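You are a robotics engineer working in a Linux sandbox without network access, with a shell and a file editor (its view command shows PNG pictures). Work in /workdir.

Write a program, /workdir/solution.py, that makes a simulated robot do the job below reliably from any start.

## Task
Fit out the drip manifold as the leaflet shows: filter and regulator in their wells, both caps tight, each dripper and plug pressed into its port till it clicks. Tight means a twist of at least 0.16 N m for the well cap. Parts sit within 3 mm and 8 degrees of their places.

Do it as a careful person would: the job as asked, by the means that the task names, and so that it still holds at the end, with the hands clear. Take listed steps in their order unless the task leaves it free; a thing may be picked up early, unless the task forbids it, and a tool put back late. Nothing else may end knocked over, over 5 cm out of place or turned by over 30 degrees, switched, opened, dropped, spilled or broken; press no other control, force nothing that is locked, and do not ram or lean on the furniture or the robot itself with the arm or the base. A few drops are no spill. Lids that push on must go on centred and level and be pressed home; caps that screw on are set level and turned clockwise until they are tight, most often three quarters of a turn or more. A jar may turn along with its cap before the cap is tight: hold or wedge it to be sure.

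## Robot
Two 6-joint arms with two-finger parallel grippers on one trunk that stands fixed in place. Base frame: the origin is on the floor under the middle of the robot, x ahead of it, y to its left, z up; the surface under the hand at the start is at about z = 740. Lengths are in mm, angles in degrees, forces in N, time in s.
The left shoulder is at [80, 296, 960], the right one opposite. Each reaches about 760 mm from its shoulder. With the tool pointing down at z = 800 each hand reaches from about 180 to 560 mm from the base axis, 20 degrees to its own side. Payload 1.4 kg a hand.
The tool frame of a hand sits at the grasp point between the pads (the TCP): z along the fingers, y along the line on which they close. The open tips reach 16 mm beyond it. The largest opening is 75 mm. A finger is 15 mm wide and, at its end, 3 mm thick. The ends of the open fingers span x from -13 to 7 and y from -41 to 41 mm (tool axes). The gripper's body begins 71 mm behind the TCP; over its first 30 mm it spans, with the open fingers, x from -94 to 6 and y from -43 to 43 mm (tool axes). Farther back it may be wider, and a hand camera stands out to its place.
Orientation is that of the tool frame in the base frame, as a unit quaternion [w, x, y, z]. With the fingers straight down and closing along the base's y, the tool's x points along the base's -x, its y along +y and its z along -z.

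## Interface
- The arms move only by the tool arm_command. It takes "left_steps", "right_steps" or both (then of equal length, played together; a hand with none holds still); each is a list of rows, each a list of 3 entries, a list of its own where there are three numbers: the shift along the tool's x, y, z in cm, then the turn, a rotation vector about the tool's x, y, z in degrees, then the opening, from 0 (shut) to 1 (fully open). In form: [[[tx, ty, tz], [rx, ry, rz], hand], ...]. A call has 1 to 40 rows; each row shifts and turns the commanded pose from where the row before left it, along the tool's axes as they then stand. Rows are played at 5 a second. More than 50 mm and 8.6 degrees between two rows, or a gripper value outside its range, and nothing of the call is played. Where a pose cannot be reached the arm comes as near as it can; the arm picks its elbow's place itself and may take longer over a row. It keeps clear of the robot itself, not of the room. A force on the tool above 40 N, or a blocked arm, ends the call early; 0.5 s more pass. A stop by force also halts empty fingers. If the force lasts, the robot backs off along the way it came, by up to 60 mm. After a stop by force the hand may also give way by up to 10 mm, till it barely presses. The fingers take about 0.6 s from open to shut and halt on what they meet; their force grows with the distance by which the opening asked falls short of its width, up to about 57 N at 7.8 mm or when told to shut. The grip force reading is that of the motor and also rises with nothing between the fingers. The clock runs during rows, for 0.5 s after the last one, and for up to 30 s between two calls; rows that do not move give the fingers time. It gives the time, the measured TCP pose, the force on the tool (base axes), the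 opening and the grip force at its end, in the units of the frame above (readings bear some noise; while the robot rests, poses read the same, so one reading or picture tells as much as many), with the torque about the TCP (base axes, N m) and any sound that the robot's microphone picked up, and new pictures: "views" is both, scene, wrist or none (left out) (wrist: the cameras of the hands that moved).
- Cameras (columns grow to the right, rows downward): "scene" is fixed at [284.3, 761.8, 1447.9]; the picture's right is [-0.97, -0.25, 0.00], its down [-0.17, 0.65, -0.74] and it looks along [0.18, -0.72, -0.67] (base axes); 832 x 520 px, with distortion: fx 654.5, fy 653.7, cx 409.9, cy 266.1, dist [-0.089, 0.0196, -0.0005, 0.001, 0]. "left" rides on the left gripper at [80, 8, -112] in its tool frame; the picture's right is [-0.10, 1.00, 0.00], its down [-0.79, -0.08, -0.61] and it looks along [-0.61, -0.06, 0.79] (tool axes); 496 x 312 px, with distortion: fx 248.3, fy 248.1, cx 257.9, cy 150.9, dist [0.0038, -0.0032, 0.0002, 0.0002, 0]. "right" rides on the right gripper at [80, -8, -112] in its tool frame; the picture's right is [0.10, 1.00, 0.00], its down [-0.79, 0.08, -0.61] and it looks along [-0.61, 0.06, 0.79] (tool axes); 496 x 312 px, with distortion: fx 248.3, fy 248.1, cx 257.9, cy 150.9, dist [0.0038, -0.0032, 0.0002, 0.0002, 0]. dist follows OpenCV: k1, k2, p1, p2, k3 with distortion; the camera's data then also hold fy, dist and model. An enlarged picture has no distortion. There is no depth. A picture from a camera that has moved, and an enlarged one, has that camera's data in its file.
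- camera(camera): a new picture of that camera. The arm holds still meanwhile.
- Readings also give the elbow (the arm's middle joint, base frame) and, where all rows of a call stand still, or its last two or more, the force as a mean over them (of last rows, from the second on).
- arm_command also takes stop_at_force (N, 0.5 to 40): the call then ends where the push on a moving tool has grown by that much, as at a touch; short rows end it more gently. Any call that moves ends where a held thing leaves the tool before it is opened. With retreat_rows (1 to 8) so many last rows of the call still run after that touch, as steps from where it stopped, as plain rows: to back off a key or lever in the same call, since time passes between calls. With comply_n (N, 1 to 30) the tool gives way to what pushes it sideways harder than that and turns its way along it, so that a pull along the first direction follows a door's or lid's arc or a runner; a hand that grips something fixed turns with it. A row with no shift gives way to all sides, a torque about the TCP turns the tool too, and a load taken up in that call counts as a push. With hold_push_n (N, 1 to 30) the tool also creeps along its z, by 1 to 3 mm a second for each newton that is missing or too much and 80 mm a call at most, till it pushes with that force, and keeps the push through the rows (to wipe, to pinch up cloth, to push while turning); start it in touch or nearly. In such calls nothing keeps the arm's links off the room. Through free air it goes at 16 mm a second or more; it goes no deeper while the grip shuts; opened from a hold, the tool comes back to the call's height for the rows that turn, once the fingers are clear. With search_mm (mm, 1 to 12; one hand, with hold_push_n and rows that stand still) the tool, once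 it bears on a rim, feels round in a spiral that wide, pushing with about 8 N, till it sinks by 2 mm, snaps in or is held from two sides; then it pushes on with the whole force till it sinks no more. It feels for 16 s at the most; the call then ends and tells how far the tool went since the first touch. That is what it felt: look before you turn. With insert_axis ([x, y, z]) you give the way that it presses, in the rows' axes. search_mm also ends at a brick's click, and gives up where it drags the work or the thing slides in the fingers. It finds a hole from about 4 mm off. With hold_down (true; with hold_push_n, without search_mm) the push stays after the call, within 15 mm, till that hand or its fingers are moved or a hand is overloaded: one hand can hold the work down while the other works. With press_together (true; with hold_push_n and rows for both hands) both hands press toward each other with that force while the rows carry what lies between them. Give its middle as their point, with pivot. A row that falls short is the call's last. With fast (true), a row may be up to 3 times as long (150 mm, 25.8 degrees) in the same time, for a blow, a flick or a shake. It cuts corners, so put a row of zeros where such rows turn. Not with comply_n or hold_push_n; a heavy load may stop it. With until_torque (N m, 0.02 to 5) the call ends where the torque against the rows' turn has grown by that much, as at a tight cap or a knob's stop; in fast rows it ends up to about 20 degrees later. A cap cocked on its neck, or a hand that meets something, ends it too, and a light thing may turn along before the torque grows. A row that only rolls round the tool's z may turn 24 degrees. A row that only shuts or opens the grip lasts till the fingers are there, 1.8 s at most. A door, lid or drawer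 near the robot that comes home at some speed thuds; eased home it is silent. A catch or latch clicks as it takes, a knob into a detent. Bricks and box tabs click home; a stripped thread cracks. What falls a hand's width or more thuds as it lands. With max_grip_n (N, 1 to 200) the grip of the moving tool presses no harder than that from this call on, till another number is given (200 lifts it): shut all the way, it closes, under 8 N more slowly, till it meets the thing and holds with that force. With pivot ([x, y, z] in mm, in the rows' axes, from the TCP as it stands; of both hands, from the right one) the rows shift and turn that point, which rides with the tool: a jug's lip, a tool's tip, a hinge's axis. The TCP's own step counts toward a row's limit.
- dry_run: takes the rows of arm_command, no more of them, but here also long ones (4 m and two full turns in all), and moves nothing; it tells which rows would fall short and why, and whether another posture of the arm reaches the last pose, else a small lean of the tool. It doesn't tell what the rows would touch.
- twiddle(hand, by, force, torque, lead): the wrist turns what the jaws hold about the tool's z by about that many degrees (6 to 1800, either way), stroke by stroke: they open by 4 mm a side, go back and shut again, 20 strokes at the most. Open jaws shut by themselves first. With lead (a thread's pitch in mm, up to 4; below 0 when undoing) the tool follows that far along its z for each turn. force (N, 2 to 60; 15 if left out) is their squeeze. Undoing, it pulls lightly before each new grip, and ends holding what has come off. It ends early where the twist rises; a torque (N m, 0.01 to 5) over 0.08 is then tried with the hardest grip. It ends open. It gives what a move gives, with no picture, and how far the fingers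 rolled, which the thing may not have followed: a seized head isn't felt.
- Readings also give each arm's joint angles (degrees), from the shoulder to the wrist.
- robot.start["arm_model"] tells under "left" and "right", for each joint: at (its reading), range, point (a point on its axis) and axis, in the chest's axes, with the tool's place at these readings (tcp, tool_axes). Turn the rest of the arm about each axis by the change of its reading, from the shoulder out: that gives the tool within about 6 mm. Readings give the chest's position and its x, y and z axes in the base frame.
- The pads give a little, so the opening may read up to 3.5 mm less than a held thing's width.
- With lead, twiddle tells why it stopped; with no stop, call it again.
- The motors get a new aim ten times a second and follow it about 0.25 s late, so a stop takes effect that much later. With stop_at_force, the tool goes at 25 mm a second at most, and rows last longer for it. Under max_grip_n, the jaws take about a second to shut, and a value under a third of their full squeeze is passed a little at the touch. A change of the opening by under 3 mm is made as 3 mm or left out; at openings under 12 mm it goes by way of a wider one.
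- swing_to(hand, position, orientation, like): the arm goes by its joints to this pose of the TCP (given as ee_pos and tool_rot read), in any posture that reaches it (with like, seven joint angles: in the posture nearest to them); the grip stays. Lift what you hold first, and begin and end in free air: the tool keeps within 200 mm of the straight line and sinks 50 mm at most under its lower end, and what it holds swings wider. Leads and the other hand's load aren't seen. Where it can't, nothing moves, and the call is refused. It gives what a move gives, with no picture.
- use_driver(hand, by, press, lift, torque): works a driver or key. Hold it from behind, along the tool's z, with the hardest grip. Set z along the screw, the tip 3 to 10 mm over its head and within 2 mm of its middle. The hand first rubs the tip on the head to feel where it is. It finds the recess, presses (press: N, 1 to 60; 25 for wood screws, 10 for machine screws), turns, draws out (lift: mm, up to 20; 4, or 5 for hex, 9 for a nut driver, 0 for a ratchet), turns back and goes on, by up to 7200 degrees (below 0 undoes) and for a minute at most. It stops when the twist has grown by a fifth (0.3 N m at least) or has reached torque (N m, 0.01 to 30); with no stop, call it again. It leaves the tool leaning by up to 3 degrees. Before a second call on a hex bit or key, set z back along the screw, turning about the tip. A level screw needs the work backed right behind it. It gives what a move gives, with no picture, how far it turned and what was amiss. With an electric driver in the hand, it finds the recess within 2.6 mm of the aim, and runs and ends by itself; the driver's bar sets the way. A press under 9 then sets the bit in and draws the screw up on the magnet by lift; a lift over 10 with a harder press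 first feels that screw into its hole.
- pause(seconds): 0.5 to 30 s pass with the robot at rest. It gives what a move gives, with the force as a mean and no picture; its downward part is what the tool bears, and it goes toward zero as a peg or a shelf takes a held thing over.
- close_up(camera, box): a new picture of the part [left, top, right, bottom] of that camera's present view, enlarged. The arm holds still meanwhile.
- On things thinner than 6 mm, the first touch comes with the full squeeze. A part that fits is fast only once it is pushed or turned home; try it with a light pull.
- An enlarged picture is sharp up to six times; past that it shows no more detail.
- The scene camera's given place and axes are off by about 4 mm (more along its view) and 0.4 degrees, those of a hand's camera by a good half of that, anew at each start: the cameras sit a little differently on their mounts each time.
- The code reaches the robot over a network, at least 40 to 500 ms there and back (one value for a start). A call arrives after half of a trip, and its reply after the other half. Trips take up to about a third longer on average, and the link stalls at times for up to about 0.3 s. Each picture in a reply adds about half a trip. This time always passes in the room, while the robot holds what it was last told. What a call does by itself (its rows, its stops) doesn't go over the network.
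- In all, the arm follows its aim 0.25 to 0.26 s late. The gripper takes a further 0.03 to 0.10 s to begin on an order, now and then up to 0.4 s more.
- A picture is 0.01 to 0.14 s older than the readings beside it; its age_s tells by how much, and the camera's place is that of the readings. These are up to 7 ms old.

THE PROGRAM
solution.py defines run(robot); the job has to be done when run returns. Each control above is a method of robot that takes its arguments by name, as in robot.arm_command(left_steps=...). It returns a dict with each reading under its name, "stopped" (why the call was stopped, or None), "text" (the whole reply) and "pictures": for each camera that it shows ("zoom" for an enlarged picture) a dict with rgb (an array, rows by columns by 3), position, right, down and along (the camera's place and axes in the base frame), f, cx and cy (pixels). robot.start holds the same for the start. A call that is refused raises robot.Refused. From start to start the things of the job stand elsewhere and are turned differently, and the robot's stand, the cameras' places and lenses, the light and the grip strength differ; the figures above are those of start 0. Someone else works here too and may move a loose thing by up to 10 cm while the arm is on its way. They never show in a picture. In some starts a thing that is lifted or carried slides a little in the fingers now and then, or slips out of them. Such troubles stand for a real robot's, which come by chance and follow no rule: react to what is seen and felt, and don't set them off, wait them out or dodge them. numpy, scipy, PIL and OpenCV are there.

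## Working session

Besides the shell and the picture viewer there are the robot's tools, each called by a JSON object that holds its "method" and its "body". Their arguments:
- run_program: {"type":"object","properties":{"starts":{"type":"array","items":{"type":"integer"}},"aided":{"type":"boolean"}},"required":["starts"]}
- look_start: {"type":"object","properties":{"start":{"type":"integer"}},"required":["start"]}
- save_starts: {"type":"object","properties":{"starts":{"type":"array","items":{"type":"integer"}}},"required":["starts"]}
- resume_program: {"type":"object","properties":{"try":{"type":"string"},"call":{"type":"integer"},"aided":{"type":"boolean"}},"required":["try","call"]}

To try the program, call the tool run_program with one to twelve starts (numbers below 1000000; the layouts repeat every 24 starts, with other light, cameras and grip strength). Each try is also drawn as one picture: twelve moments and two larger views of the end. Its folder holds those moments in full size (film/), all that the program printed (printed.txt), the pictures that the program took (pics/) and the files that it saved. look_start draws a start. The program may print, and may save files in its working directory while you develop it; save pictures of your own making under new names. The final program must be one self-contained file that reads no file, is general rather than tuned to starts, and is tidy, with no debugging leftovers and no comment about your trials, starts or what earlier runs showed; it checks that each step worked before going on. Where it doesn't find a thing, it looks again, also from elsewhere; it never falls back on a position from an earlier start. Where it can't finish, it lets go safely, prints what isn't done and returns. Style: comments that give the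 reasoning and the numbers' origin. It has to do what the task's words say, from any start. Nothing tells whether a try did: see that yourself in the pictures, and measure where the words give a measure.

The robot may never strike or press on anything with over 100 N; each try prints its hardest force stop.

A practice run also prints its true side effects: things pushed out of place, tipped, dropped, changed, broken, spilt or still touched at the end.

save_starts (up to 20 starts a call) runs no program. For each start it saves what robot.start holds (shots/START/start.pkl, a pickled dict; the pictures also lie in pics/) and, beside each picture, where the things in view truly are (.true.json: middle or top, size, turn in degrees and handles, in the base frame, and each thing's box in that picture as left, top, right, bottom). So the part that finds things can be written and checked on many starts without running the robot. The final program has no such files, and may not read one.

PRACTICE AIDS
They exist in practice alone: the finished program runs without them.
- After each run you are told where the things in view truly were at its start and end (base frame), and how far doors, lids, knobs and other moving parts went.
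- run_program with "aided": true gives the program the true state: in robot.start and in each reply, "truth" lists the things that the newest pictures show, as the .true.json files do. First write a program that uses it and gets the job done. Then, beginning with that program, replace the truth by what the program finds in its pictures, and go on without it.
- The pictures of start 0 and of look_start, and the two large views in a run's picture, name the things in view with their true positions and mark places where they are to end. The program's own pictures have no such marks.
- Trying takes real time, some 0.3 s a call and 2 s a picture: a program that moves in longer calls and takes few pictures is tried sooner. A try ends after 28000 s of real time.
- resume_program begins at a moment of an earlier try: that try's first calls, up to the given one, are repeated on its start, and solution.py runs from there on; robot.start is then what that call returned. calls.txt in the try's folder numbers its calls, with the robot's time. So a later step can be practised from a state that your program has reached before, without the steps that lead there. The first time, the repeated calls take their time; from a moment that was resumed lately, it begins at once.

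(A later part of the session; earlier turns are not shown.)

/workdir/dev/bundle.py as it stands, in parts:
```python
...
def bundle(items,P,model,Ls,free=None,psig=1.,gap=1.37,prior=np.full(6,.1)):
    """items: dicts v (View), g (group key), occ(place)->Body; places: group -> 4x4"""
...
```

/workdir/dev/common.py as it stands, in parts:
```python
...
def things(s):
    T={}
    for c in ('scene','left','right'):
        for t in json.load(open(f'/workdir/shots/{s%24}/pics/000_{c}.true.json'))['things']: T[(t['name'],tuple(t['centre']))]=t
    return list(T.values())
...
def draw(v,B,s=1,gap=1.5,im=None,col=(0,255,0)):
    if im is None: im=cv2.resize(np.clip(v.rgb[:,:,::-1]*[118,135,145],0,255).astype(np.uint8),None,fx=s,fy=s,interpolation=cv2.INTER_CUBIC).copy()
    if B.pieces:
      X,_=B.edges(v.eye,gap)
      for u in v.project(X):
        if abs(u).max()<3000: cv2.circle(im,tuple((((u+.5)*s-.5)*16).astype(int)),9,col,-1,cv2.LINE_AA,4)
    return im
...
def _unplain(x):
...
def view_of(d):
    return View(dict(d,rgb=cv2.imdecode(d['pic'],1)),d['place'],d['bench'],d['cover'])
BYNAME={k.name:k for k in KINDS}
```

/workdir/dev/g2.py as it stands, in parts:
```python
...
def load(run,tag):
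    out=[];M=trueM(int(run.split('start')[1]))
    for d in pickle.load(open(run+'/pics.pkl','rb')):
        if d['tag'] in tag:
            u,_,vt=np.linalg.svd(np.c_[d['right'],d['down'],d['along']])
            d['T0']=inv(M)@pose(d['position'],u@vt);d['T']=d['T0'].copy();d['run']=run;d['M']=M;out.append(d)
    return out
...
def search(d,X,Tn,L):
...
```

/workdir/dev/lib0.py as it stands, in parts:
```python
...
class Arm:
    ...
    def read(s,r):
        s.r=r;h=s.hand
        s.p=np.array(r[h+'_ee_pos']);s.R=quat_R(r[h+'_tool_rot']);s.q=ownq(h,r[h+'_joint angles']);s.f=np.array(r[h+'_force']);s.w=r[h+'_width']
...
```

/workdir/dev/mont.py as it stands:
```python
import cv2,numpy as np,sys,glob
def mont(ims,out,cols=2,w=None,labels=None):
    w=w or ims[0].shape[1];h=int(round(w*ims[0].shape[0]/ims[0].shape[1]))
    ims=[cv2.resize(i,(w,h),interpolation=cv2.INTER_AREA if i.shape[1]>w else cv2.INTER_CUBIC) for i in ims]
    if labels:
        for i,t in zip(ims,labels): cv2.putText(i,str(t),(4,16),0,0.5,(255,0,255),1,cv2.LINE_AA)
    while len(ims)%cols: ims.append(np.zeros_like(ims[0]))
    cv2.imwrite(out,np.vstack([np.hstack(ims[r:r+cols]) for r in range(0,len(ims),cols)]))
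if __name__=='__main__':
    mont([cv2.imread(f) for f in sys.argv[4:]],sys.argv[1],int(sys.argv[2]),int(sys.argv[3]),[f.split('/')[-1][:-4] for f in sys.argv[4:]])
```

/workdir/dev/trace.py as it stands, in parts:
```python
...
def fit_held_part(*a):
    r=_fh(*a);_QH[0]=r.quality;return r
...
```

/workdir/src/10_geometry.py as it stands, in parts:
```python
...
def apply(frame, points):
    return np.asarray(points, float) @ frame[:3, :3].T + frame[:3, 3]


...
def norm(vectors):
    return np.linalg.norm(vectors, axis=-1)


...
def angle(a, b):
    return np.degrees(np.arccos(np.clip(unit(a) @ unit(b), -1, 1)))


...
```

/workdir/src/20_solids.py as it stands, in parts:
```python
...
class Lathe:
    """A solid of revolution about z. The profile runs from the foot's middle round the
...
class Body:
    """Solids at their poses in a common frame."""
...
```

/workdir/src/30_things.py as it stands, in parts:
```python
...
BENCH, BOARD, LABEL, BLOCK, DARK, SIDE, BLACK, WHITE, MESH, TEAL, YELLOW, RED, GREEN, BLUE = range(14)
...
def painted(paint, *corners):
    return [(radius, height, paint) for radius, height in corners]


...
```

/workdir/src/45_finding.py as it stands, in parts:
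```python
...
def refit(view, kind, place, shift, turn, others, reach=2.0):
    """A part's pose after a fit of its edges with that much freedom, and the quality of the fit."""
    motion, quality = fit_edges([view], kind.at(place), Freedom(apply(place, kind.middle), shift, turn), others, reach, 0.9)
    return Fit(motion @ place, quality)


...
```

```bash
cd /workdir && for s in 4 7; do echo == $s; grep -vE "RECOVER|settle" runs/023_start$s/log.txt | grep -B16 -m1 "doesn't seem to sit" | cut -c1-165; done
```

```text
== 4
1076.1 #589   sits True red dripper q 0.80 [-0.2  0.  -0.3] tilt 0.4 TRUE [413.0, -300.0, 796.0] y126 t0 o079
1076.1 #589 PICK red dripper [ 324. -627.  751.] 0.55 right L40 sl0 g-50 sk0 open44 q[-62.  36. 114.  12.  36. -61.]
1081.0 #591 rest red dripper q 0.85 at [ 325.1 -627.1  750.8] yaw -175 tilt 90.0 | TRUE err [ 5.1 -2.1 -0.2] yaw -175.0 tilt 90 o080
1090.8 #597   inhand True q 0.69 moved [-0.4  0.5 -0.2] 0.2 deg w 20.5 ERR [ 2.2  0.9 -0.6] 0 o081
1090.8 #597   picked w 20.5/22.0 F 56 vs plan [-0.12  0.64 -0.69] 0.5 deg
1090.8 #597 INSERT red dripper [ 390. -401.] 0.88 right L-50 sl0 gNone skNone open32 q[-46.  34. 129.  18.  49.  88.]
1100.3 #600   inhand True q 0.77 moved [0.  0.2 3.9] 16.1 deg w 20.5 ERR [ 4.1  0.9 -2.6] 15 o082
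1105.9 #603   inhand True q 0.74 moved [ 0.1  0.  -0.1] 0.5 deg w 20.5 ERR [ 2.9  1.2 -2.2] -15 o083
1105.9 #604 sight True q 0.80 [-1.34  0.11 -1.02] [ 0.01  0.02 -0.  ] o084
1113.1 #609   push 1.5 [ 1.3 -0.9  9.7] -> [-0.9  1.2  3.8] tilt 1.4 TRUE [385.0, -399.0, 805.0] y-99 t16 [-4.0, 2.7, 2.9]
1114.6 #610   push 3 [-0.9  1.2  3.8] -> [-0.2  0.1  3.1] tilt 0.7 TRUE [386.0, -399.0, 805.0] y-101 t15 [-1.1, 0.4, 5.9]
1115.8 #611   push 6 [-0.2  0.1  3.1] -> [-0.4 -0.4  1.9] tilt 0.5 TRUE [386.0, -400.0, 805.0] y-102 t15 [-0.9, -2.0, 9.5]
1120.4 #614   inserted tries 1 fast False TRUE [381.0, -352.0, 789.0] y-124 t135
1120.4 #614 PRESS red dripper
1127.7 #616 sight True q 0.84 [-0.83 -0.51  0.63] [-0.11  0.14  0.11] o085
1127.7 #616   sits False red dripper q 0.02 [-0.  -0.1  0.1] tilt 0.7 TRUE [398.0, -361.0, 789.0] y-124 t134 o086
1127.7 #616 SETBACK in press : the red dripper doesn't seem to sit right
== 7
1290.1 #694   sits True green dripper q 0.80 [-0.  -0.1 -0.7] tilt 0.4 TRUE [506.0, 30.0, 796.0] y-155 t0 o096
1290.1 #694 PICK blue dripper [ 454. -320.  751.] 0.62 right L40 sl0 g-50 sk0 open44 q[  1.  27. 138. -21. -16.  20.]
1308.4 #698 rest blue dripper q 0.87 at [ 456.5 -320.1  752.1] yaw 156 tilt 90.1 | TRUE err [5.5 1.9 1.1] yaw 156.0 tilt 90 o097
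1318.0 #704   inhand True q 0.69 moved [-0.   0.5 -0.2] 0.3 deg w 20.7 ERR [1.2 0.8 0.8] 1 o098
1318.0 #704   picked w 20.7/22.0 F 54 vs plan [-0.2   0.45 -0.87] 0.2 deg
1318.0 #704 INSERT blue dripper [ 510. -100.] 0.87 right L-50 sl0 gNone skNone open32 q[ 4. 61. 76. 48. 50. 85.]
1325.6 #707   inhand True q 0.81 moved [-0.   0.1  3.9] 17.2 deg w 20.7 ERR [ 2.1  2.5 -2. ] 16 o099
1330.2 #710   inhand True q 0.87 moved [-0.3 -0.2  1.1] 3.1 deg w 20.7 ERR [ 1.4  2.5 -3.2] -15 o100
1334.7 #713   inhand True q 0.82 moved [0.  0.  0.1] 0.3 deg w 20.7 ERR [ 1.3  2.5 -3.7] -19 o101
1334.7 #714 sight True q 0.79 [-1.94  0.17 -1.33] [0.07 0.11 0.11] o102
1343.3 #720   push 1.5 [ 1.1  0.1 10.5] -> [-1.  -1.9  2.8] tilt 1.2 TRUE [505.0, -106.0, 805.0] y-77 t21 [-2.1, 0.4, 3.0]
1344.6 #721   push 3 [-1.  -1.9  2.8] -> [-1.6 -1.9  1. ] tilt 0.5 TRUE [505.0, -106.0, 805.0] y-75 t20 [-9.5, -3.9, 6.3]
1348.8 #724   inserted tries 1 fast False TRUE [486.0, -67.0, 789.0] y-162 t134
1348.8 #724 PRESS blue dripper
1355.1 #726 sight True q 0.78 [0.83 0.35 1.04] [ 0.01 -0.11  0.14] o103
1355.1 #726   sits False blue dripper q 0.05 [0.1 0.  1.8] tilt 0.4 TRUE [486.0, -67.0, 789.0] y-162 t134 o104
1355.1 #726 SETBACK in press : the blue dripper doesn't seem to sit right
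```

```bash
cd /workdir && for s in 23 7 4; do echo == $s; awk '/PRESS/{printf "\n%s:",$4} /push (14|19|24|29|34|39|44) /{gsub(/[][,]/," "); printf " %s z%.1f F%.0f;",$4,$7,$10} /snap/{printf " SNAP"}' runs/023_start$s/log.txt; done; echo; for s in 2 4 7 11 16 23; do grep inhand runs/023_start$s/log.txt | awk -v s=$s '{print s,$0}' ; done | python3 -c "
import sys,re
import numpy as np
n=0
for l in sys.stdin:
    n+=1
    m=re.search(r'q (\S+) moved \[(.*?)\] (\S+) deg.*ERR \[(.*?)\] (\S+)',l)
    if not m: print(l[:130].rstrip());continue
    q=float(m[1]);mv=np.array(m[2].split(),float);e=np.array(m[4].split(),float)
    if q<.65 or np.linalg.norm(mv)>1.6 or float(m[3])>3 or abs(float(m[5]))>2: print(l[:130].rstrip())
print(n)"
```

```text
== 23

red: 14 z805.1 F8; 19 z803.4 F12; SNAP 24 z799.8 F22;
red: 14 z805.0 F10; 19 z804.2 F11; SNAP 24 z802.0 F15;
green: 14 z803.2 F13; 19 z803.2 F12; 24 z803.0 F18; SNAP 29 z801.3 F23;
green: SNAP 14 z792.4 F19;
blue: 14 z803.7 F9; SNAP 19 z801.5 F15;
blue: 14 z799.8 F18; 19 z799.5 F14; SNAP 24 z796.6 F25;
plug: 14 z799.3 F19; 19 z799.6 F17; 24 z797.2 F20;
plug: 14 z799.3 F19; 19 z799.3 F18; 24 z798.7 F22; SNAP 29 z797.4 F24;
plug: 14 z799.3 F18; 19 z799.3 F18; 24 z796.5 F22;
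plug: 14 z806.8 F8; 19 z805.4 F9; 24 z804.2 F20; SNAP 29 z801.6 F23;== 7

red: 14 z800.5 F15; 19 z800.5 F10; 24 z799.7 F16; SNAP 29 z797.6 F20;
red: 14 z805.0 F15; SNAP 19 z803.0 F17;
green: SNAP 14 z801.8 F17;
green: SNAP 14 z799.3 F17;
blue:
blue: 14 z804.1 F12; 19 z803.5 F11; SNAP 24 z801.3 F17;== 4

red: SNAP 14 z803.1 F17;
red:
4  162.1 #65   inhand True q 0.72 moved [ 1.8  1.5 -2.5] 1.8 deg w 22.7 ERR [0.2 0.9 3.1] 0 o028
4  240.2 #107   inhand True q 0.59 moved [ 2.3 -0.3 -8.2] 6.4 deg w 18.5 ERR [-0.   0.2  1. ] 5 o038
4  246.2 #110   inhand True q 0.56 moved [0.  0.1 0. ] 0.1 deg w 18.5 ERR [-0.4  1.8 -0.1] -5 o039
4  246.2 #113   inhand True q 0.58 moved [-0.1  0.   0. ] 0.0 deg w 18.5 ERR [-0.3  0.8 -0.1] -5 o042
4  292.9 #134   inhand True q 0.52 moved [-1.1 -1.2  1. ] 6.9 deg w 18.9 ERR [ 0.6 -0.8 -0.3] 6 o045
4  334.8 #153   inhand True q 0.57 moved [1.9 2.8 0.4] 7.0 deg w 18.5 ERR [ 0.8 -0.3  0.5] -7 o048
4  344.9 #156   inhand True q 0.58 moved [ 0.1 -0.1 -0.2] 0.4 deg w 18.5 ERR [1.  0.7 1.2] -6 o049
4  376.4 #181   inhand True q 0.59 moved [ 0.4 -0.4 -0.8] 7.3 deg w 18.4 ERR [1.1 0.1 0.6] -2 o051
4  380.9 #184   inhand True q 0.58 moved [ 0.  -0.  -0.1] 0.1 deg w 18.4 ERR [0.5 1.3 0.8] -1 o052
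4  420.6 #207   inhand True q 0.70 moved [-2.7  0.7  1.2] 2.9 deg w 40.3 ERR [1.5 1.9 0.6] 3 o057
4 1100.3 #600   inhand True q 0.77 moved [0.  0.2 3.9] 16.1 deg w 20.5 ERR [ 4.1  0.9 -2.6] 15 o082
4 1105.9 #603   inhand True q 0.74 moved [ 0.1  0.  -0.1] 0.5 deg w 20.5 ERR [ 2.9  1.2 -2.2] -15 o083
7  213.1 #84   inhand True q 0.53 moved [-0.3  0.1  0.3] 0.3 deg w 18.4 ERR [ 0.6 -1.1  0.2] -1 o036
7 1192.7 #644   inhand True q 0.63 moved [-3.4  1.2 -1. ] 1.4 deg w 21.1 ERR [1.3 0.8 0.7] 0 o087
7 1325.6 #707   inhand True q 0.81 moved [-0.   0.1  3.9] 17.2 deg w 20.7 ERR [ 2.1  2.5 -2. ] 16 o099
7 1330.2 #710   inhand True q 0.87 moved [-0.3 -0.2  1.1] 3.1 deg w 20.7 ERR [ 1.4  2.5 -3.2] -15 o100
7 1334.7 #713   inhand True q 0.82 moved [0.  0.  0.1] 0.3 deg w 20.7 ERR [ 1.3  2.5 -3.7] -19 o101
23  788.1 #441   inhand True q 0.79 moved [-3.  -0.2  2.9] 2.0 deg w 40.3 ERR [ 1.6 -1.8 -1.4] 3 o062
23 1415.9 #782   inhand True q 0.70 moved [ 2.9 -1.1 -1.2] 23.5 deg w 21.2 ERR [-4.4  2.9 -2.6] 24 o094
23 1449.3 #798   inhand True q 0.54 moved [ 0.5 -0.2  0.7] 0.5 deg w 20.7 ERR [-1.5  2.  -2.3] -0 o097
23 1718.5 #933   inhand True q 0.75 moved [ 2.1 -0.8 -0. ] 2.5 deg w 20.7 ERR [0.  0.5 2.3] 0 o119
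23 1783.8 #974   inhand True q 0.65 moved [ 3.2 -0.6 -4.4] 19.8 deg w 20.6 ERR [-5.3  5.2 -0.1] -20 o128
23 1796.5 #978   inhand True q 0.59 moved [-0.  -0.2 -0. ] 0.4 deg w 20.6 ERR [1.6 0.1 8.4] -19 o129
23 1851.3 #1025   inhand True q 0.61 moved [ 0.  -0.1  0. ] 0.5 deg w 20.6 ERR [1.6 1.1 7.6] -17 o131
23 1912.3 #1075   inhand True q 0.65 moved [-0.1 -0.   0. ] 0.6 deg w 20.7 ERR [1.1 0.6 6.7] -19 o133
23 1973.3 #1127   inhand True q 0.60 moved [-0.2 -0.1 -0.1] 0.4 deg w 20.7 ERR [2.8 0.2 7. ] -18 o135
23 1990.4 #1142   inhand True q 0.67 moved [-0.  0.  0.] 0.4 deg w 20.7 ERR [3.  2.4 2.3] -17 o137
23 2289.7 #1302   inhand True q 0.81 moved [ 1.1 -1.  -1. ] 4.6 deg w 16.3 ERR [-0.4  0.1  2.6] -1 o163
119
```

```bash
cd /workdir && rm -f v/a.jpg && R=runs/023_start; python dev/mont.py v/a.jpg 3 620 ${R}4/o081* ${R}4/o082* ${R}7/o099* ${R}23/o094* ${R}23/o097* ${R}23/o128* ${R}23/o129* ${R}4/o038* ${R}4/o048*
```

```text
(no output)
```

View /workdir/v/a.jpg

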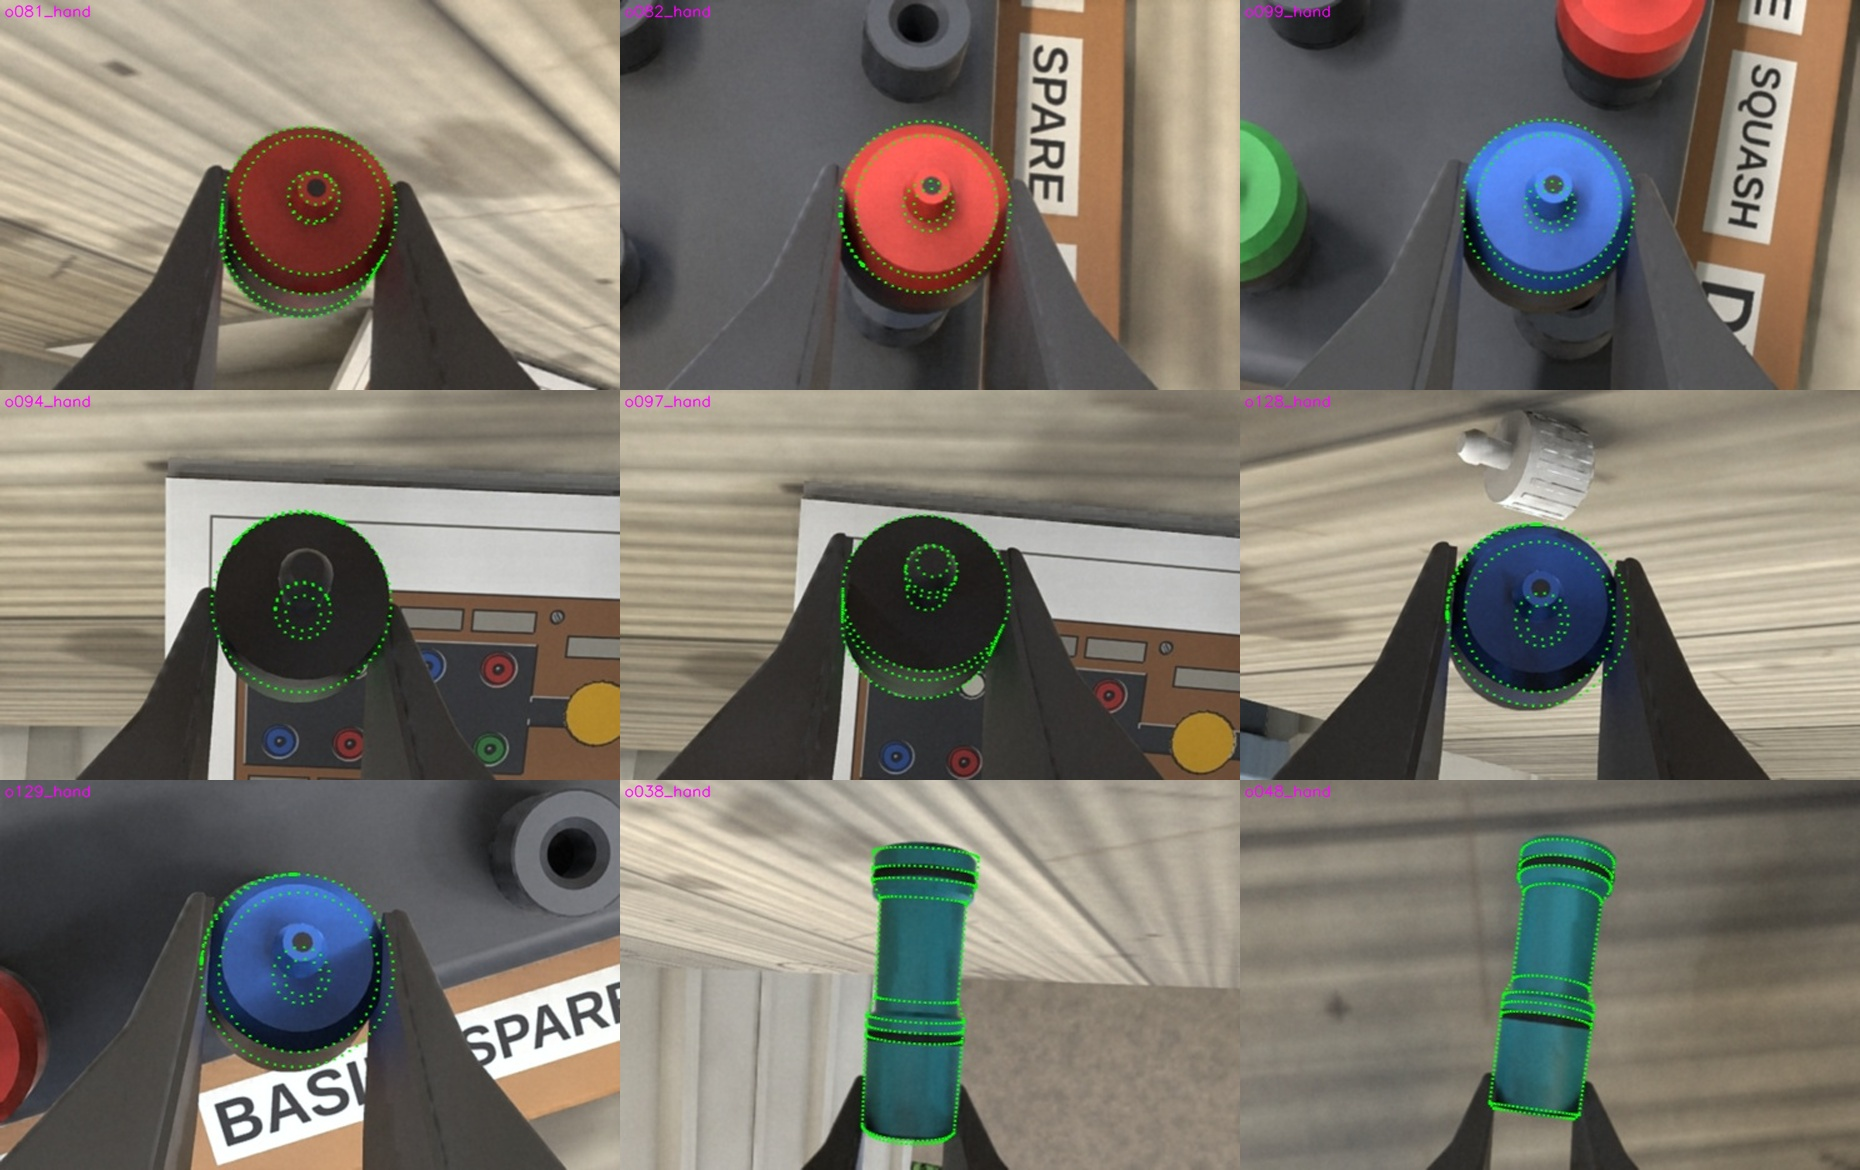

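```bash
cd /workdir && export OMP_NUM_THREADS=1 OPENBLAS_NUM_THREADS=1 && cat > dev/m1.py <<'EOF'
from common import *
D=[]
for s in (2,4,7,11,16,23):
    f=open(f'/workdir/runs/023_start{s}/views.pkl','rb')
    while True:
        try:d=pickle.load(f)
        except EOFError:break
        if d['tag']=='hand': d['run']=s;D.append(d)
pickle.dump(D,open('/workdir/v/hand2.pkl','wb'));print(len(D))
from common import _unplain
ims=[]
for d in D:
    if (d['run'],d['n']) in ((4,38),(4,48),(4,45)):
        im=cv2.imdecode(d['pic'],1)[:,:,::-1];print(im.shape)
        h,w=im.shape[:2];ims.append(cv2.resize(im[:,int(w*.33):int(w*.67)],None,fx=2.2,fy=2.2,interpolation=cv2.INTER_CUBIC))
cv2.imwrite('/workdir/v/a.jpg',np.hstack(ims))
EOF
rm -f v/a.jpg; cd dev && python m1.py; cat bundle.py
```

```text
119
(312, 496, 3)
(312, 496, 3)
(312, 496, 3)
from common import *
def alledges(B,eye,gap):
    P=[];T=[]
    for s,pl in B.pieces:
        p,t=s.edges(apply(inv(pl),eye),gap);P.append(apply(pl,p));T.append(t@pl[:3,:3].T)
    return np.vstack(P),np.vstack(T)
def bundle(items,P,model,Ls,free=None,psig=1.,gap=1.37,prior=np.full(6,.1)):
    """items: dicts v (View), g (group key), occ(place)->Body; places: group -> 4x4"""
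    keys=list(P) if free is None else free;nk=len(keys)
    groups=sorted({d['g'] for d in items});N=nk+6*len(groups)
    for L in Ls:
        H=np.diag(np.r_[np.full(nk,1/psig**2),np.tile(prior,len(groups))]);g=np.zeros(N);rs=[]
        S=model(P);Ss=[model({**P,k:P[k]+1e-4}) for k in keys]
        for d in items:
            v=d['v'];B=Body(S,d['place']);O=d['occ'](d['place']) if 'occ' in d else Body();gp=gap*d.get('gap',1)
            X,T=alledges(B,v.eye,gp);m=v.shows(X);m[m]=~(B+O).hides(v.eye,X[m])
            if m.sum()<5:continue
            u,n=edge_normals(v,X[m],T[m]);W=B+O+v.cover.moved(v.place)
            a,b=(np.maximum(W.hit(v.eye,v.rays(u+s*n))[1],0) for s in(1.5,-1.5))
            off,c=find_edges(v,u,n,(PAINT_MEAN[a]-PAINT_MEAN[b])*EDGE_WEIGHTS,L)
            w=c**2/(1+(off/(.4*L))**2)**2;J=np.zeros((len(u),nk+6))
            for i,s in enumerate(Ss):
                X2=alledges(Body(s,d['place']),v.eye,gp)[0]
                if len(X2)==len(X): J[:,i]=((v.project(X2[m])-u)*n).sum(1)/1e-4
            fr=Freedom(d['place'][:3,3],1,1)
            for i in range(6): J[:,nk+i]=((v.project(apply(fr.motion(np.eye(6)[i]*1e-3),X[m]))-u)*n).sum(1)/1e-3
            ix=np.r_[:nk,nk+6*groups.index(d['g'])+np.arange(6)]
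            H[np.ix_(ix,ix)]+=J.T@(w[:,None]*J);g[ix]+=J.T@(w*off);rs.append(np.sqrt((w*off**2).sum()/max(w.sum(),1e-9)))
        x=np.linalg.solve(H,g)
        for i,k in enumerate(keys): P[k]+=x[i]*1.3
        for d in items: d['place']=Freedom(d['place'][:3,3],1,1).motion(1.3*x[nk+6*groups.index(d['g']):][:6])@d['place']
    print('%.3f'%np.mean(rs),{k:round(float(v),2) for k,v in P.items()})
    return P
```

View /workdir/v/a.jpg

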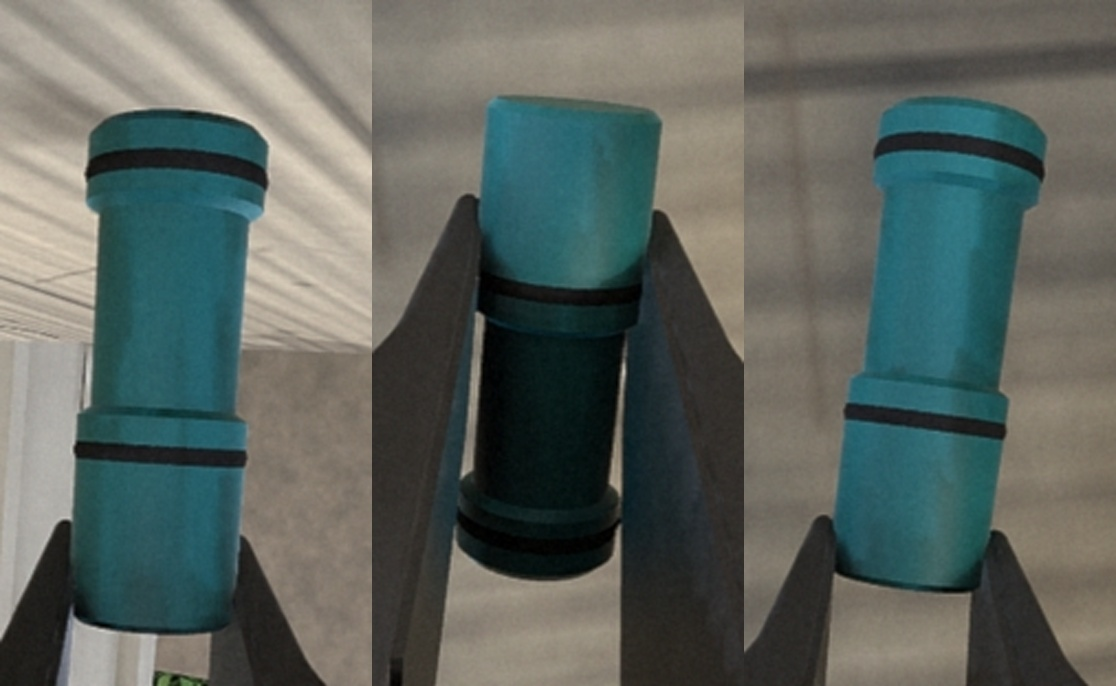

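```bash
cd /workdir/dev && export OMP_NUM_THREADS=1 OPENBLAS_NUM_THREADS=1 && cat > m2.py <<'EOF'
from bundle import *
from common import _unplain
print({t['name']:t['size'] for t in things(2)})
D=[_unplain(d) for d in pickle.load(open('/workdir/v/hand2.pkl','rb'))]
def items(name,skip=()):
    out=[]
    for d in D:
        if name in d['kind'] and (d['run'],d['n']) not in skip:
            v=view_of(d);k=BYNAME[d['kind']];v.shaded=True
            p=fit_held_part(v,k,d['grip'],d['others']).place if (d['run'],d['n']) in((4,38),) else refit(v,k,d['grip'],.5,.6,d['others'],3).place
            out.append(dict(v=v,g=len(out),place=p,d=d))
    return out
I=items('regulator')
def reg(P): return [Lathe(painted(TEAL,(0,0),(P['r0'],0),(10,P['c0']),(10,P['a0']))+painted(BLACK,(10,P['a1']))+painted(TEAL,(10,P['b0']),(P['w'],P['b1']),(P['w'],P['b2']),(10,P['b3']),(10,P['a2']))+painted(BLACK,(10,P['a3']))+painted(TEAL,(10,P['c1']),(P['r1'],P['h']),(0,P['h'])))]
P=dict(r0=8.8,c0=1.2,a0=4,a1=6,b0=8,b1=9.5,w=8.4,b2=28.5,b3=30,a2=33,a3=35,c1=54,r1=9,h=55)
for it in range(3): P=bundle(I,P,reg,[8,6,4,3,3,2,2,2],free=[k for k in P if k!='h'],gap=.8,prior=np.array([3,3,3,10,10,10.]))
ims=[draw(d['v'],Body(reg(P),d['place']),1.4,1.5) for d in I]
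ims=ims[:9];cv2.imwrite('/workdir/v/a.jpg',np.vstack([np.hstack([im[:,150:-150] for im in ims[i:i+4]]) for i in (0,4)]))
for d in I: print(d['d']['run'],d['d']['n'],apply(d['place'],[0,0,27.5])-apply(d['d']['grip'],[0,0,27.5]),'%.1f'%angle(d['place'][:3,2],d['d']['grip'][:3,2]))
EOF
rm -f ../v/a.jpg; python m2.py
```

```text
{'mesh filter': [24.0, 24.0, 55.0], 'pressure regulator': [20.0, 20.0, 55.0], 'well cap': [42.0, 42.0, 32.0], 'red dripper': [22.0, 22.0, 31.0], 'blue dripper': [22.0, 22.0, 31.0], 'blanking plug': [18.0, 18.0, 25.0], 'green dripper': [22.0, 22.0, 31.0], 'dripper block': [88.0, 176.0, 18.0]}
0.333 {'r0': 9.22, 'c0': 1.0, 'a0': 3.87, 'a1': 5.81, 'b0': 7.85, 'b1': 9.63, 'w': 8.45, 'b2': 29.91, 'b3': 30.88, 'a2': 33.95, 'a3': 35.88, 'c1': 54.75, 'r1': 9.01, 'h': 55.0}
0.266 {'r0': 8.91, 'c0': 1.09, 'a0': 3.96, 'a1': 5.9, 'b0': 7.93, 'b1': 8.95, 'w': 8.44, 'b2': 30.0, 'b3': 30.98, 'a2': 34.04, 'a3': 35.97, 'c1': 54.03, 'r1': 9.01, 'h': 55.0}
0.276 {'r0': 9.47, 'c0': 0.21, 'a0': 3.82, 'a1': 5.77, 'b0': 7.81, 'b1': 8.83, 'w': 8.46, 'b2': 29.93, 'b3': 30.91, 'a2': 33.97, 'a3': 35.91, 'c1': 54.0, 'r1': 9.01, 'h': 55.0}
4 38 [ 2.58 -0.26 -7.3 ] 1.6
4 39 [0.31 0.13 0.96] 6.2
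4 42 [0.29 0.08 0.92] 6.3
4 45 [-0.94 -1.48 -0.28] 4.5
4 48 [2.74 2.92 0.84] 0.4
4 49 [ 0.89 -0.05  0.47] 6.8
4 51 [ 1.06 -0.38 -0.07] 8.3
4 52 [0.69 0.03 0.71] 1.3
7 35 [-1.54 -0.2   0.85] 0.9
7 36 [-0.84  0.17  0.86] 0.5
23 48 [ 0.49  0.25 -1.11] 0.6
23 49 [ 0.81  0.07 -0.92] 0.1
```

View /workdir/v/a.jpg

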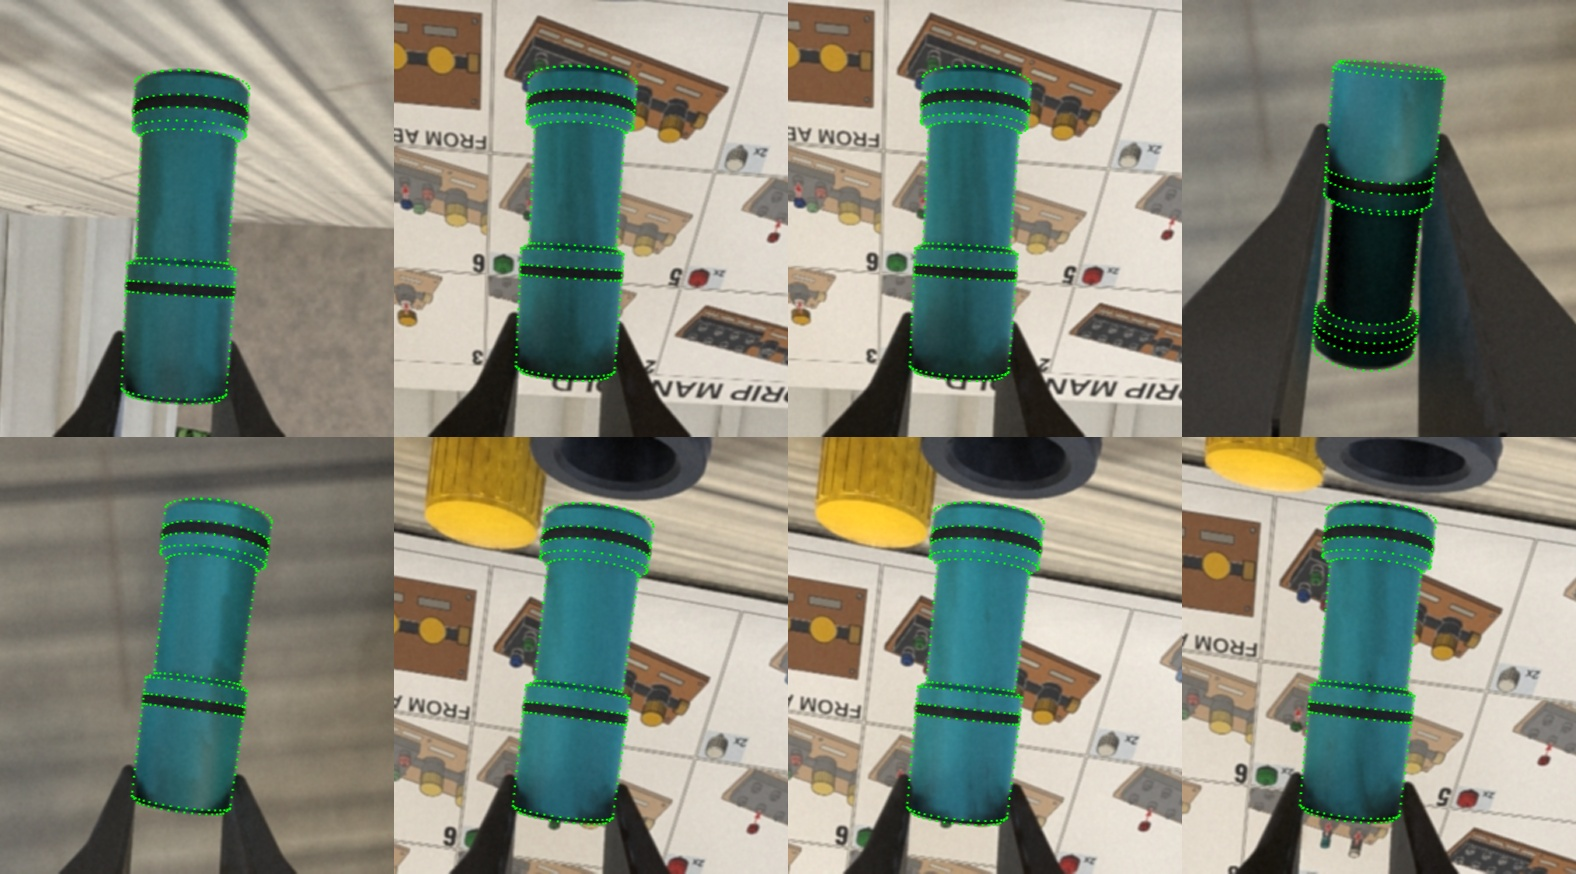

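```bash
cd /workdir/dev && export OMP_NUM_THREADS=1 OPENBLAS_NUM_THREADS=1 && cat > m3.py <<'EOF'
exec(open('m2.py').read().split("I=items")[0].replace("print({","#"))
pr=np.array([3,3,3,10,10,10.])
I=items('filter')
def fil(P): return [Lathe(painted(WHITE,(0,0),(P['r0'],0),(12,P['c0']),(12,P['a0']),(P['w'],P['a0']))+painted(MESH,(P['w'],P['a1']))+painted(WHITE,(12,P['a1']),(12,P['c1']),(P['r1'],55),(0,55)))]
P=dict(r0=11,c0=1,a0=4.5,w=11.5,a1=40,c1=54,r1=11.2)
for it in range(2): P=bundle(I,P,fil,[6,4,3,2,2],gap=.8,prior=pr)
A=[draw(d['v'],Body(fil(P),d['place']),1.4,1.5) for d in sorted(I,key=lambda d:-abs(np.sin(np.radians(angle(d['place'][:3,2],d['v'].eye)))))[:4]]
I=items('dripper',((4,83),(7,100),(7,101),(23,94),(23,128),(23,129),(23,131),(23,133),(23,135),(23,137)))
def dr(P,c=RED): return [Lathe(painted(BLACK,(0,0),(P['b0'],0),(P['b1'],P['z1']),(P['b2'],P['z2']),(P['b3'],P['z3']),(P['b3'],P['z4']),(11,P['z4']),(11,P['z5']))+painted(c,(11,P['z6']),(P['r6'],P['z7']),(P['s'],P['z7']),(P['s'],P['z8']),(P['t'],P['z9']),(P['u'],31),(P['o'],31))+painted(BLACK,(0,31)))]
P0=dict(b0=2,b1=3.2,z1=2.2,b2=3.2,z2=4,b3=2.6,z3=4.7,z4=10,z5=14,z6=23,r6=9,z7=25,s=2.5,z8=27.6,t=3.1,z9=28,u=2,o=1.1)
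B=[]
for name,c in (('red',RED),('green',GREEN),('blue',BLUE)):
    J=[d for d in I if d['d']['kind'].startswith(name)];P=dict(P0)
    P=bundle(J,P,lambda P:dr(P,c),[6,5,4,3,3,2,2,2],gap=.6,prior=pr,psig=.5)
    J.sort(key=lambda d:angle(d['place'][:3,2],d['v'].eye))
    B+=[draw(d['v'],Body(dr(P,c),d['place']),1.4,1.2) for d in (J[0],J[-1])]
I=items('cap')
def cap(P): return [Lathe(painted(YELLOW,(0,28),(18,28),(18,0),(P['r'],0),(P['r'],P['a']),(P['r1'],P['b']),(0,32.01)))]
P=dict(r=21.1,a=29.1,r1=20.7,b=30.3)
for it in range(2): P=bundle(I,P,cap,[6,4,3,2,2],gap=.8,prior=pr)
B+=[draw(d['v'],Body(cap(P),d['place']),1.4,1.5) for d in sorted(I,key=lambda d:-abs(np.sin(np.radians(angle(d['place'][:3,2],d['v'].eye)))))[:3:2]]
ims=A+B;cv2.imwrite('/workdir/v/a.jpg',np.vstack([np.hstack([im[:,130:-130] for im in ims[i:i+4]]) for i in (0,4,8)]))
EOF
rm -f ../v/a.jpg; python m3.py
```

```text
0.348 {'r0': 11.0, 'c0': 1.47, 'a0': 4.7, 'w': 11.4, 'a1': 40.3, 'c1': 52.37, 'r1': 11.2}
0.334 {'r0': 11.0, 'c0': 2.04, 'a0': 5.28, 'w': 11.39, 'a1': 40.44, 'c1': 52.36, 'r1': 11.21}
0.218 {'b0': 1.98, 'b1': 3.18, 'z1': 2.09, 'b2': 3.15, 'z2': 4.01, 'b3': 2.56, 'z3': 4.18, 'z4': 9.98, 'z5': 14.01, 'z6': 23.01, 'r6': 9.0, 'z7': 25.01, 's': 2.59, 'z8': 27.95, 't': 3.22, 'z9': 27.94, 'u': 2.19, 'o': 1.11}
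0.240 {'b0': 1.98, 'b1': 3.13, 'z1': 1.84, 'b2': 3.2, 'z2': 3.96, 'b3': 2.56, 'z3': 4.7, 'z4': 9.99, 'z5': 14.01, 'z6': 23.03, 'r6': 8.96, 'z7': 25.02, 's': 2.56, 'z8': 28.0, 't': 3.07, 'z9': 27.95, 'u': 2.26, 'o': 1.24}
0.227 {'b0': 1.97, 'b1': 3.2, 'z1': 1.97, 'b2': 3.14, 'z2': 4.06, 'b3': 2.58, 'z3': 4.55, 'z4': 9.95, 'z5': 14.02, 'z6': 22.99, 'r6': 9.01, 'z7': 25.0, 's': 2.59, 'z8': 27.82, 't': 3.22, 'z9': 27.99, 'u': 2.19, 'o': 1.13}
0.340 {'r': 21.08, 'a': 28.63, 'r1': 20.77, 'b': 30.48}
0.313 {'r': 21.09, 'a': 28.31, 'r1': 20.81, 'b': 30.63}
```

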